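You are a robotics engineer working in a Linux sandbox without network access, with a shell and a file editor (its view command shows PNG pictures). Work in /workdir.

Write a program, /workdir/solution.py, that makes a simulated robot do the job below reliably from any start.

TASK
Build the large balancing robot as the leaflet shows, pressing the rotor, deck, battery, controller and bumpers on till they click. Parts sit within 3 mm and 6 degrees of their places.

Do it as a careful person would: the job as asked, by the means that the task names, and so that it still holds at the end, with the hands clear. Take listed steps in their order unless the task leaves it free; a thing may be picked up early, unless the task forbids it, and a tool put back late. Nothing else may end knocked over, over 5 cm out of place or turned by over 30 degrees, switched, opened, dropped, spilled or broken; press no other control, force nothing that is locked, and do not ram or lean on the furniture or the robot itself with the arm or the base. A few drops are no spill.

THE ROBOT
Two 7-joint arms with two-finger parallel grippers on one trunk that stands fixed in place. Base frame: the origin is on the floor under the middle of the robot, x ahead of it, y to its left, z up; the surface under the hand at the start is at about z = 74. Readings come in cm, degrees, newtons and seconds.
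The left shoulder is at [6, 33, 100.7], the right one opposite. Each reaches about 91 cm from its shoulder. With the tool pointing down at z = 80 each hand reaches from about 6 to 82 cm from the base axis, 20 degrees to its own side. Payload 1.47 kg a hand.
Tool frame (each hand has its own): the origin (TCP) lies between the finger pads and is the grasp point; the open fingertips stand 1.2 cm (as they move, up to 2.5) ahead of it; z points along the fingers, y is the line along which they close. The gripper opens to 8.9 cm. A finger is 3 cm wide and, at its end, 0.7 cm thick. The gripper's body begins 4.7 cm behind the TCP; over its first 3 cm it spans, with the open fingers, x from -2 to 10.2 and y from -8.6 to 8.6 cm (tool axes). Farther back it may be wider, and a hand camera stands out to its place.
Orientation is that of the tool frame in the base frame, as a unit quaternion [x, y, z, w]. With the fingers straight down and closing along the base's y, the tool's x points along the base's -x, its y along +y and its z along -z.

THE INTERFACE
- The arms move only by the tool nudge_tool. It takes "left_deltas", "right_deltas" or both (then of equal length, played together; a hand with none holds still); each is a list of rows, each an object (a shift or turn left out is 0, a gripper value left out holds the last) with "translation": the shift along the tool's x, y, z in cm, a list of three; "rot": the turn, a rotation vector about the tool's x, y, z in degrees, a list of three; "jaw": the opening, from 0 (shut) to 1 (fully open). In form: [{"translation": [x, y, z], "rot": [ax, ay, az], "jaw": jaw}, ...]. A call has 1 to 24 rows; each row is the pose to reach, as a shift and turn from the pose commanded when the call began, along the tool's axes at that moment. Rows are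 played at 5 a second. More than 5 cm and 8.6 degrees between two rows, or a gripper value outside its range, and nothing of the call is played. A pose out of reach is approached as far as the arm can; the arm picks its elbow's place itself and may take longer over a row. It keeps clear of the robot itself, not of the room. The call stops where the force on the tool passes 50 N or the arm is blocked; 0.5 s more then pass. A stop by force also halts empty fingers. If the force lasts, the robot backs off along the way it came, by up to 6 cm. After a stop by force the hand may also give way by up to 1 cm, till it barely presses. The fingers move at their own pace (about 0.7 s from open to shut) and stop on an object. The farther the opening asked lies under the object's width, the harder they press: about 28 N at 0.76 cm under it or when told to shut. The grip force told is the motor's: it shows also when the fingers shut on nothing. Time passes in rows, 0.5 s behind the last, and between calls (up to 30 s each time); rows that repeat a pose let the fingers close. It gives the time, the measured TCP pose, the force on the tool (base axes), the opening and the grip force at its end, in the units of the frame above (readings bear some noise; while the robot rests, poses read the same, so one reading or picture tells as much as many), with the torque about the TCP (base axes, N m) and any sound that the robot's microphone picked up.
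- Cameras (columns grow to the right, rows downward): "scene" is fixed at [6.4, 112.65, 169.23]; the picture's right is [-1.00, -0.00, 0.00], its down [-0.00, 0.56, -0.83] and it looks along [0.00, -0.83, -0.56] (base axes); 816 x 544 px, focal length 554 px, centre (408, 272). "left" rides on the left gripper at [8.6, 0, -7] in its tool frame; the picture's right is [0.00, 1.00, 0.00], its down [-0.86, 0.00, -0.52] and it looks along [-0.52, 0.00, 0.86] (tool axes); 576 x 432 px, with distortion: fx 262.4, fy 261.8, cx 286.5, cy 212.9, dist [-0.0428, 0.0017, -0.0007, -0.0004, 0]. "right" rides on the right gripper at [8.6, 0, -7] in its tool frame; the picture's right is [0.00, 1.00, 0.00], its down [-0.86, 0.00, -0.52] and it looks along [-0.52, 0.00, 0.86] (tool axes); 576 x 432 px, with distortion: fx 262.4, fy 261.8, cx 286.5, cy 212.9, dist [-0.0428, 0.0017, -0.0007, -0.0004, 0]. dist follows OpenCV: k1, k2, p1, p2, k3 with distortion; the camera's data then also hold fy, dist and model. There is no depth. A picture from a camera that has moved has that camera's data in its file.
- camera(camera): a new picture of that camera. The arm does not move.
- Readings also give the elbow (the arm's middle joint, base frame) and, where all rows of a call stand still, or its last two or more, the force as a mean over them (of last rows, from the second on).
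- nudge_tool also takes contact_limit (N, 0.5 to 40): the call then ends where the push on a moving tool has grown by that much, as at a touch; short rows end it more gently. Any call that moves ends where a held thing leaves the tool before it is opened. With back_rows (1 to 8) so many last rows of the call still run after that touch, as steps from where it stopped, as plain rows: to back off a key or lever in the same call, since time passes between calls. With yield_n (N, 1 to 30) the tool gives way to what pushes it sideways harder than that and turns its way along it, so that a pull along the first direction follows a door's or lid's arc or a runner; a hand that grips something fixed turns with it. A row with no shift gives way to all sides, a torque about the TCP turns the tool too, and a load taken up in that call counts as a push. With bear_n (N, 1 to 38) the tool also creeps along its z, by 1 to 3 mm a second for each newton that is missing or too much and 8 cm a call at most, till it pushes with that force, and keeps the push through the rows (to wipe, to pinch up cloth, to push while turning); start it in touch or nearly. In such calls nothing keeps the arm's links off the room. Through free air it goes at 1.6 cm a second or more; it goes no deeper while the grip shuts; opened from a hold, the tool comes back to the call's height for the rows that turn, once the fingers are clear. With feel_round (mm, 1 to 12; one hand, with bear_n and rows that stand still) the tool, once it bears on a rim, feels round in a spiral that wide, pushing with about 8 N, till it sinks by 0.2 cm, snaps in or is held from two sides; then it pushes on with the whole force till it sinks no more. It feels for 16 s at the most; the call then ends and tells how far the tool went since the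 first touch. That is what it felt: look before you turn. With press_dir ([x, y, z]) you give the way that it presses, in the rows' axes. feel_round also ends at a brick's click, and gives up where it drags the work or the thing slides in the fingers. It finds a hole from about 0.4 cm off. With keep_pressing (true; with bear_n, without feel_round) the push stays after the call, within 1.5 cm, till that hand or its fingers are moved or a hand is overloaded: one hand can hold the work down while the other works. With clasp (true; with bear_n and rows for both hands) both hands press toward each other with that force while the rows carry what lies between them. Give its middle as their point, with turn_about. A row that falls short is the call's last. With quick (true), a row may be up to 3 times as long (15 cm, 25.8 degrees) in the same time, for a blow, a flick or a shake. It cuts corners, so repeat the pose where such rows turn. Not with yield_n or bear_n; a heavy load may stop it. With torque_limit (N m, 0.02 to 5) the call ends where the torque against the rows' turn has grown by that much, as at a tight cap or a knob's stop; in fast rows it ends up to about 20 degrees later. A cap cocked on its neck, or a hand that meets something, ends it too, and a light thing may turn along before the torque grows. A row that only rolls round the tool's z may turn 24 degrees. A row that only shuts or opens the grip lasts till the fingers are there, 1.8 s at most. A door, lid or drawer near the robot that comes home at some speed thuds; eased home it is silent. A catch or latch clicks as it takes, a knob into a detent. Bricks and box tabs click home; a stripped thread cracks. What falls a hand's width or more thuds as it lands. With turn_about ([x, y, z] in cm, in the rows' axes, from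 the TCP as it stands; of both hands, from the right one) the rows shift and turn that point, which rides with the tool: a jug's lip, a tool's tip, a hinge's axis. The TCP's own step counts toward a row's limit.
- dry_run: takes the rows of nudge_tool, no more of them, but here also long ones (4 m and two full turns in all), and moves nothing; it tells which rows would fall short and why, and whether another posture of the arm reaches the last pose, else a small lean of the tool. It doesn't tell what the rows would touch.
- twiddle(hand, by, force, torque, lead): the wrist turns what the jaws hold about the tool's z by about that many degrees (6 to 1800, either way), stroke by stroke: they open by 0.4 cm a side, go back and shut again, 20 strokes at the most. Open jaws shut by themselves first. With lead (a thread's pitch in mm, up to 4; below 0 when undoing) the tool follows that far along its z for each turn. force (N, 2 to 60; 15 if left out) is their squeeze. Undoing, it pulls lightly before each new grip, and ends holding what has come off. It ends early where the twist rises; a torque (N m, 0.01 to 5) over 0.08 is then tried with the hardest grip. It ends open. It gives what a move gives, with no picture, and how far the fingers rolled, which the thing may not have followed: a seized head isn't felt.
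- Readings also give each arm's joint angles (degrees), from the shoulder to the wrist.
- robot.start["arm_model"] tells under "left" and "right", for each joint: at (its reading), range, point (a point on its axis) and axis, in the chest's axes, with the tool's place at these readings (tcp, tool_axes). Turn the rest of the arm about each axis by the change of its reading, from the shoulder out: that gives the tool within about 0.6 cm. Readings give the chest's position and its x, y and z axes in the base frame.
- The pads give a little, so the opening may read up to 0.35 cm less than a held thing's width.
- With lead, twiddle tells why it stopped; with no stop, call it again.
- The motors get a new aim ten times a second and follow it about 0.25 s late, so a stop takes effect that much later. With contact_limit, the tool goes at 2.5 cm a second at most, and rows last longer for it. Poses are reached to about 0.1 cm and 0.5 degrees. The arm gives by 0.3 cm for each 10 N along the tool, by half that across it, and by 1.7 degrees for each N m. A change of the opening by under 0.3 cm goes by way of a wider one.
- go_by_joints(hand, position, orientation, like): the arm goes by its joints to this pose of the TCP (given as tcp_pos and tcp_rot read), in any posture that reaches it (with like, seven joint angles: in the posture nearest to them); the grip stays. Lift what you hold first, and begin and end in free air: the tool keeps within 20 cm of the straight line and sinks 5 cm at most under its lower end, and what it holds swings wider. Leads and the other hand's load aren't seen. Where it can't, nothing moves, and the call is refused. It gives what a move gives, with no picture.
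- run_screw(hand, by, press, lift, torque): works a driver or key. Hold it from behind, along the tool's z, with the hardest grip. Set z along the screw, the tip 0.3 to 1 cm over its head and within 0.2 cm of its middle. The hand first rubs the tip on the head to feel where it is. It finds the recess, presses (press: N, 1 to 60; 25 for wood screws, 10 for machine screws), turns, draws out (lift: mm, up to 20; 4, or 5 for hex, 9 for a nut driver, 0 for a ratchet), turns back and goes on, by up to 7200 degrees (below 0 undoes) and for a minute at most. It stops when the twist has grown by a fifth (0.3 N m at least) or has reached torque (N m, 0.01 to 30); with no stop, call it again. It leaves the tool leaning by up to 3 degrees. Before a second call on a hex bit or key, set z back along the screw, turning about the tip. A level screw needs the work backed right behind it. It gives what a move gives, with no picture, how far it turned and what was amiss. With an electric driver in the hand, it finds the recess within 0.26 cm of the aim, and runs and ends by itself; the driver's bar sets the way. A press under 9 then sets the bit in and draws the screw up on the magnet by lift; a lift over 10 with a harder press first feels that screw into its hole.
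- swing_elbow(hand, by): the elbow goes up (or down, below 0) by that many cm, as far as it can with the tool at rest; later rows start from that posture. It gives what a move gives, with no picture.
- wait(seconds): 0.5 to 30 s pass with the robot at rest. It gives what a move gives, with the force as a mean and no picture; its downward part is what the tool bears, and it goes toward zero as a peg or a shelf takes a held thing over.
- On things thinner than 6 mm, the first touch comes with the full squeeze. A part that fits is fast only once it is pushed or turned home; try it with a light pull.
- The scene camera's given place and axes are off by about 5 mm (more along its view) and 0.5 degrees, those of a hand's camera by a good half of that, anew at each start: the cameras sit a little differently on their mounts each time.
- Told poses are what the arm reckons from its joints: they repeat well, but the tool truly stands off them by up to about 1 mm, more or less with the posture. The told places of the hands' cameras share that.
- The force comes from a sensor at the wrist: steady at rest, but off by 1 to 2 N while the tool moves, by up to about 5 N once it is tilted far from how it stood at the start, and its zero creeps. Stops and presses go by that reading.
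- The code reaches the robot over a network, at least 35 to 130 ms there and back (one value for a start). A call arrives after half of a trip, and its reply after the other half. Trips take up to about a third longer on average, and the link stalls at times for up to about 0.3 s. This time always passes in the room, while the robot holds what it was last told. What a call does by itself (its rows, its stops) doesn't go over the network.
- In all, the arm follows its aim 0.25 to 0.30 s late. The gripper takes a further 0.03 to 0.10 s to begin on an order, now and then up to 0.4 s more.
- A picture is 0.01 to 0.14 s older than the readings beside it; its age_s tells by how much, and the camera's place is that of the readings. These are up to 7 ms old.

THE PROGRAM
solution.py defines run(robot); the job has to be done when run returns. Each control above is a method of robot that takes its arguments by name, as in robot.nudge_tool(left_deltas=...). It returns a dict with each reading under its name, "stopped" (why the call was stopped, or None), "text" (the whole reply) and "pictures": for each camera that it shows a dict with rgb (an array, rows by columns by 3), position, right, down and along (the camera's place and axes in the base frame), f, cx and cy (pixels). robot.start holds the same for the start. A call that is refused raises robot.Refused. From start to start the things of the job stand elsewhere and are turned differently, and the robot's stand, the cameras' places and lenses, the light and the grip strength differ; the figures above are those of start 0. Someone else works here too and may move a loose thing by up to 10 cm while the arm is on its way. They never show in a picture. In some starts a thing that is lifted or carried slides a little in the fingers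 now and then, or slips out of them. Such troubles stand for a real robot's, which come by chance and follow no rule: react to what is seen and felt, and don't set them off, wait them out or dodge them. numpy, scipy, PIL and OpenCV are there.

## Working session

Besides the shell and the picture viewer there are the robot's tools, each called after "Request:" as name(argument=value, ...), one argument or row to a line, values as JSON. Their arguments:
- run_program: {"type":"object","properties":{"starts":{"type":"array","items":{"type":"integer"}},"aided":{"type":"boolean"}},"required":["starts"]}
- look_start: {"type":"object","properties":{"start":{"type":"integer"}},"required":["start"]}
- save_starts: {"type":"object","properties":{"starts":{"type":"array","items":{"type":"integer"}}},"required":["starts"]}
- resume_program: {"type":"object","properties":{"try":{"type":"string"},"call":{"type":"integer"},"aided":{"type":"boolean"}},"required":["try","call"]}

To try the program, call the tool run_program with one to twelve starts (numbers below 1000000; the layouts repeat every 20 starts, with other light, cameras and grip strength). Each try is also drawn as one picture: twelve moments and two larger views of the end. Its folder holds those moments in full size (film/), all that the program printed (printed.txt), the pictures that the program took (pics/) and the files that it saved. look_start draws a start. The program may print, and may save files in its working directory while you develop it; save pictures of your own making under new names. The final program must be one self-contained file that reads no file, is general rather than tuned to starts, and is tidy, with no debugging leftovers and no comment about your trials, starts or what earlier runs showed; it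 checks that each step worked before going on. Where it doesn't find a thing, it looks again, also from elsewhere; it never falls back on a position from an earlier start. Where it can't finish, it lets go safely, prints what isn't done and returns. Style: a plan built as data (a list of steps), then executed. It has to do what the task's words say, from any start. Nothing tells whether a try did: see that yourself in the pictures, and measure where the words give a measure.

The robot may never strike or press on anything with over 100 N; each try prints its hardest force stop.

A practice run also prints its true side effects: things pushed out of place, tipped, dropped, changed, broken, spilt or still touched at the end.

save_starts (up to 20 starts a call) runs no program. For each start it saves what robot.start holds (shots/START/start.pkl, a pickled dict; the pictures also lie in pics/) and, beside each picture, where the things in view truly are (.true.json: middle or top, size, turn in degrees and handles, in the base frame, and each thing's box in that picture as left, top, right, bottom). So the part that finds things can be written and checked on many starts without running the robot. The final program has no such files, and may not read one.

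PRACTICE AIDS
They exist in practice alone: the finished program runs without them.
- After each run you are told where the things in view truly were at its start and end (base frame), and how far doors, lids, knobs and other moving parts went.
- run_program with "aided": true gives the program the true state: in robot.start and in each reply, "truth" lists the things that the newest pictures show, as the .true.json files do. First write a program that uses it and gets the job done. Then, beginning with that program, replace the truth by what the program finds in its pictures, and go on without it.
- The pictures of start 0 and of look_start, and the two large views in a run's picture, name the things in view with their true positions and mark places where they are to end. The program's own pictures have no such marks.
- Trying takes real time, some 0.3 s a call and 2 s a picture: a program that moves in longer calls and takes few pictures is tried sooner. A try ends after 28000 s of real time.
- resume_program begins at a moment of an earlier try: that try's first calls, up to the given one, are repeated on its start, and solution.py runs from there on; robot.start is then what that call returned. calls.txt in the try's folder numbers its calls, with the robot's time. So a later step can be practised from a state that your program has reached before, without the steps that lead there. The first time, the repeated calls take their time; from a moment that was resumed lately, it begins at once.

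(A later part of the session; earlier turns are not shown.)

View /tmp/ends.png

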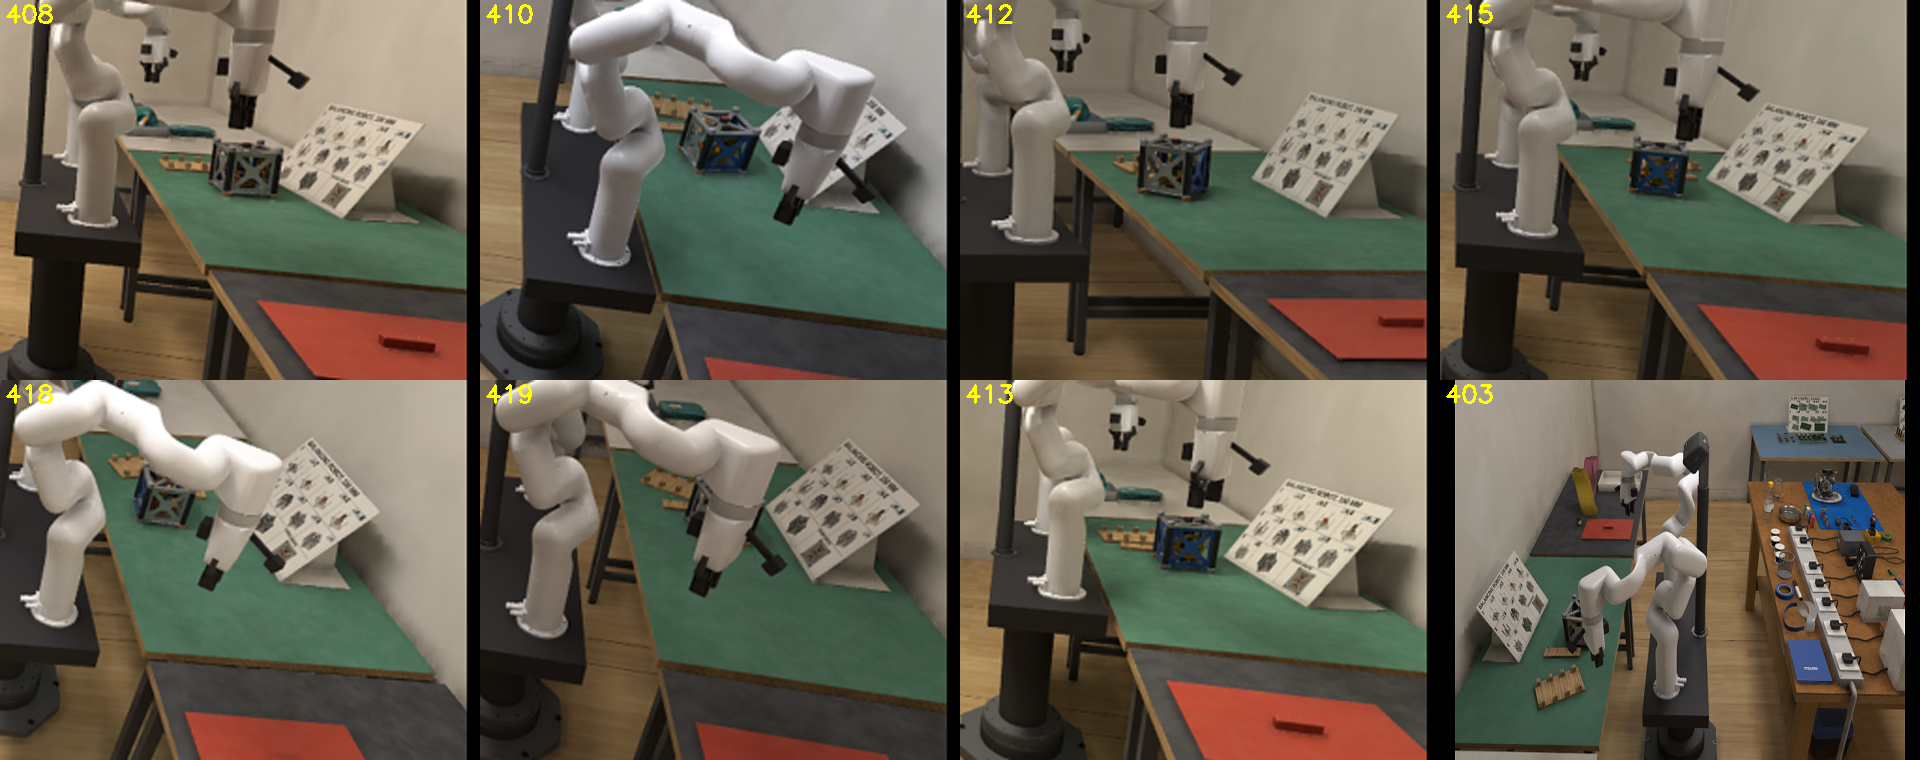

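View /tmp/last.png

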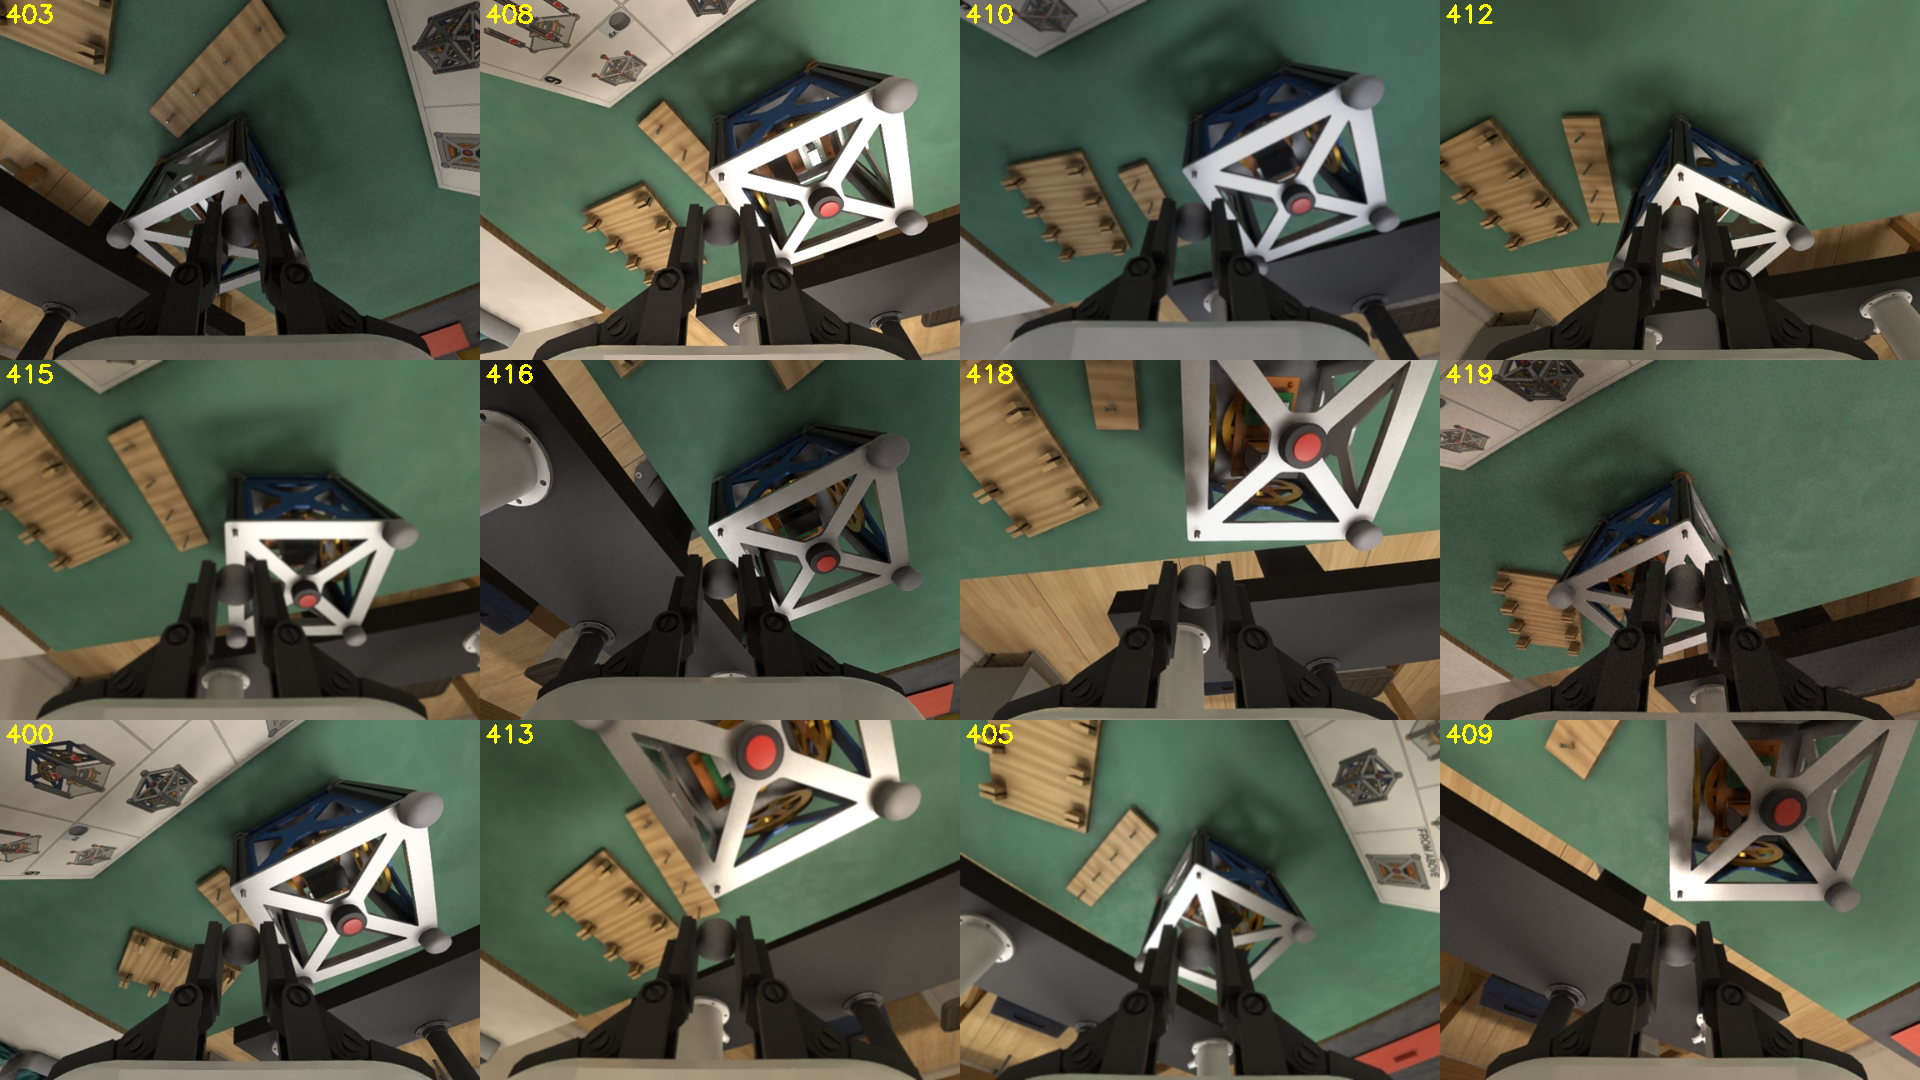

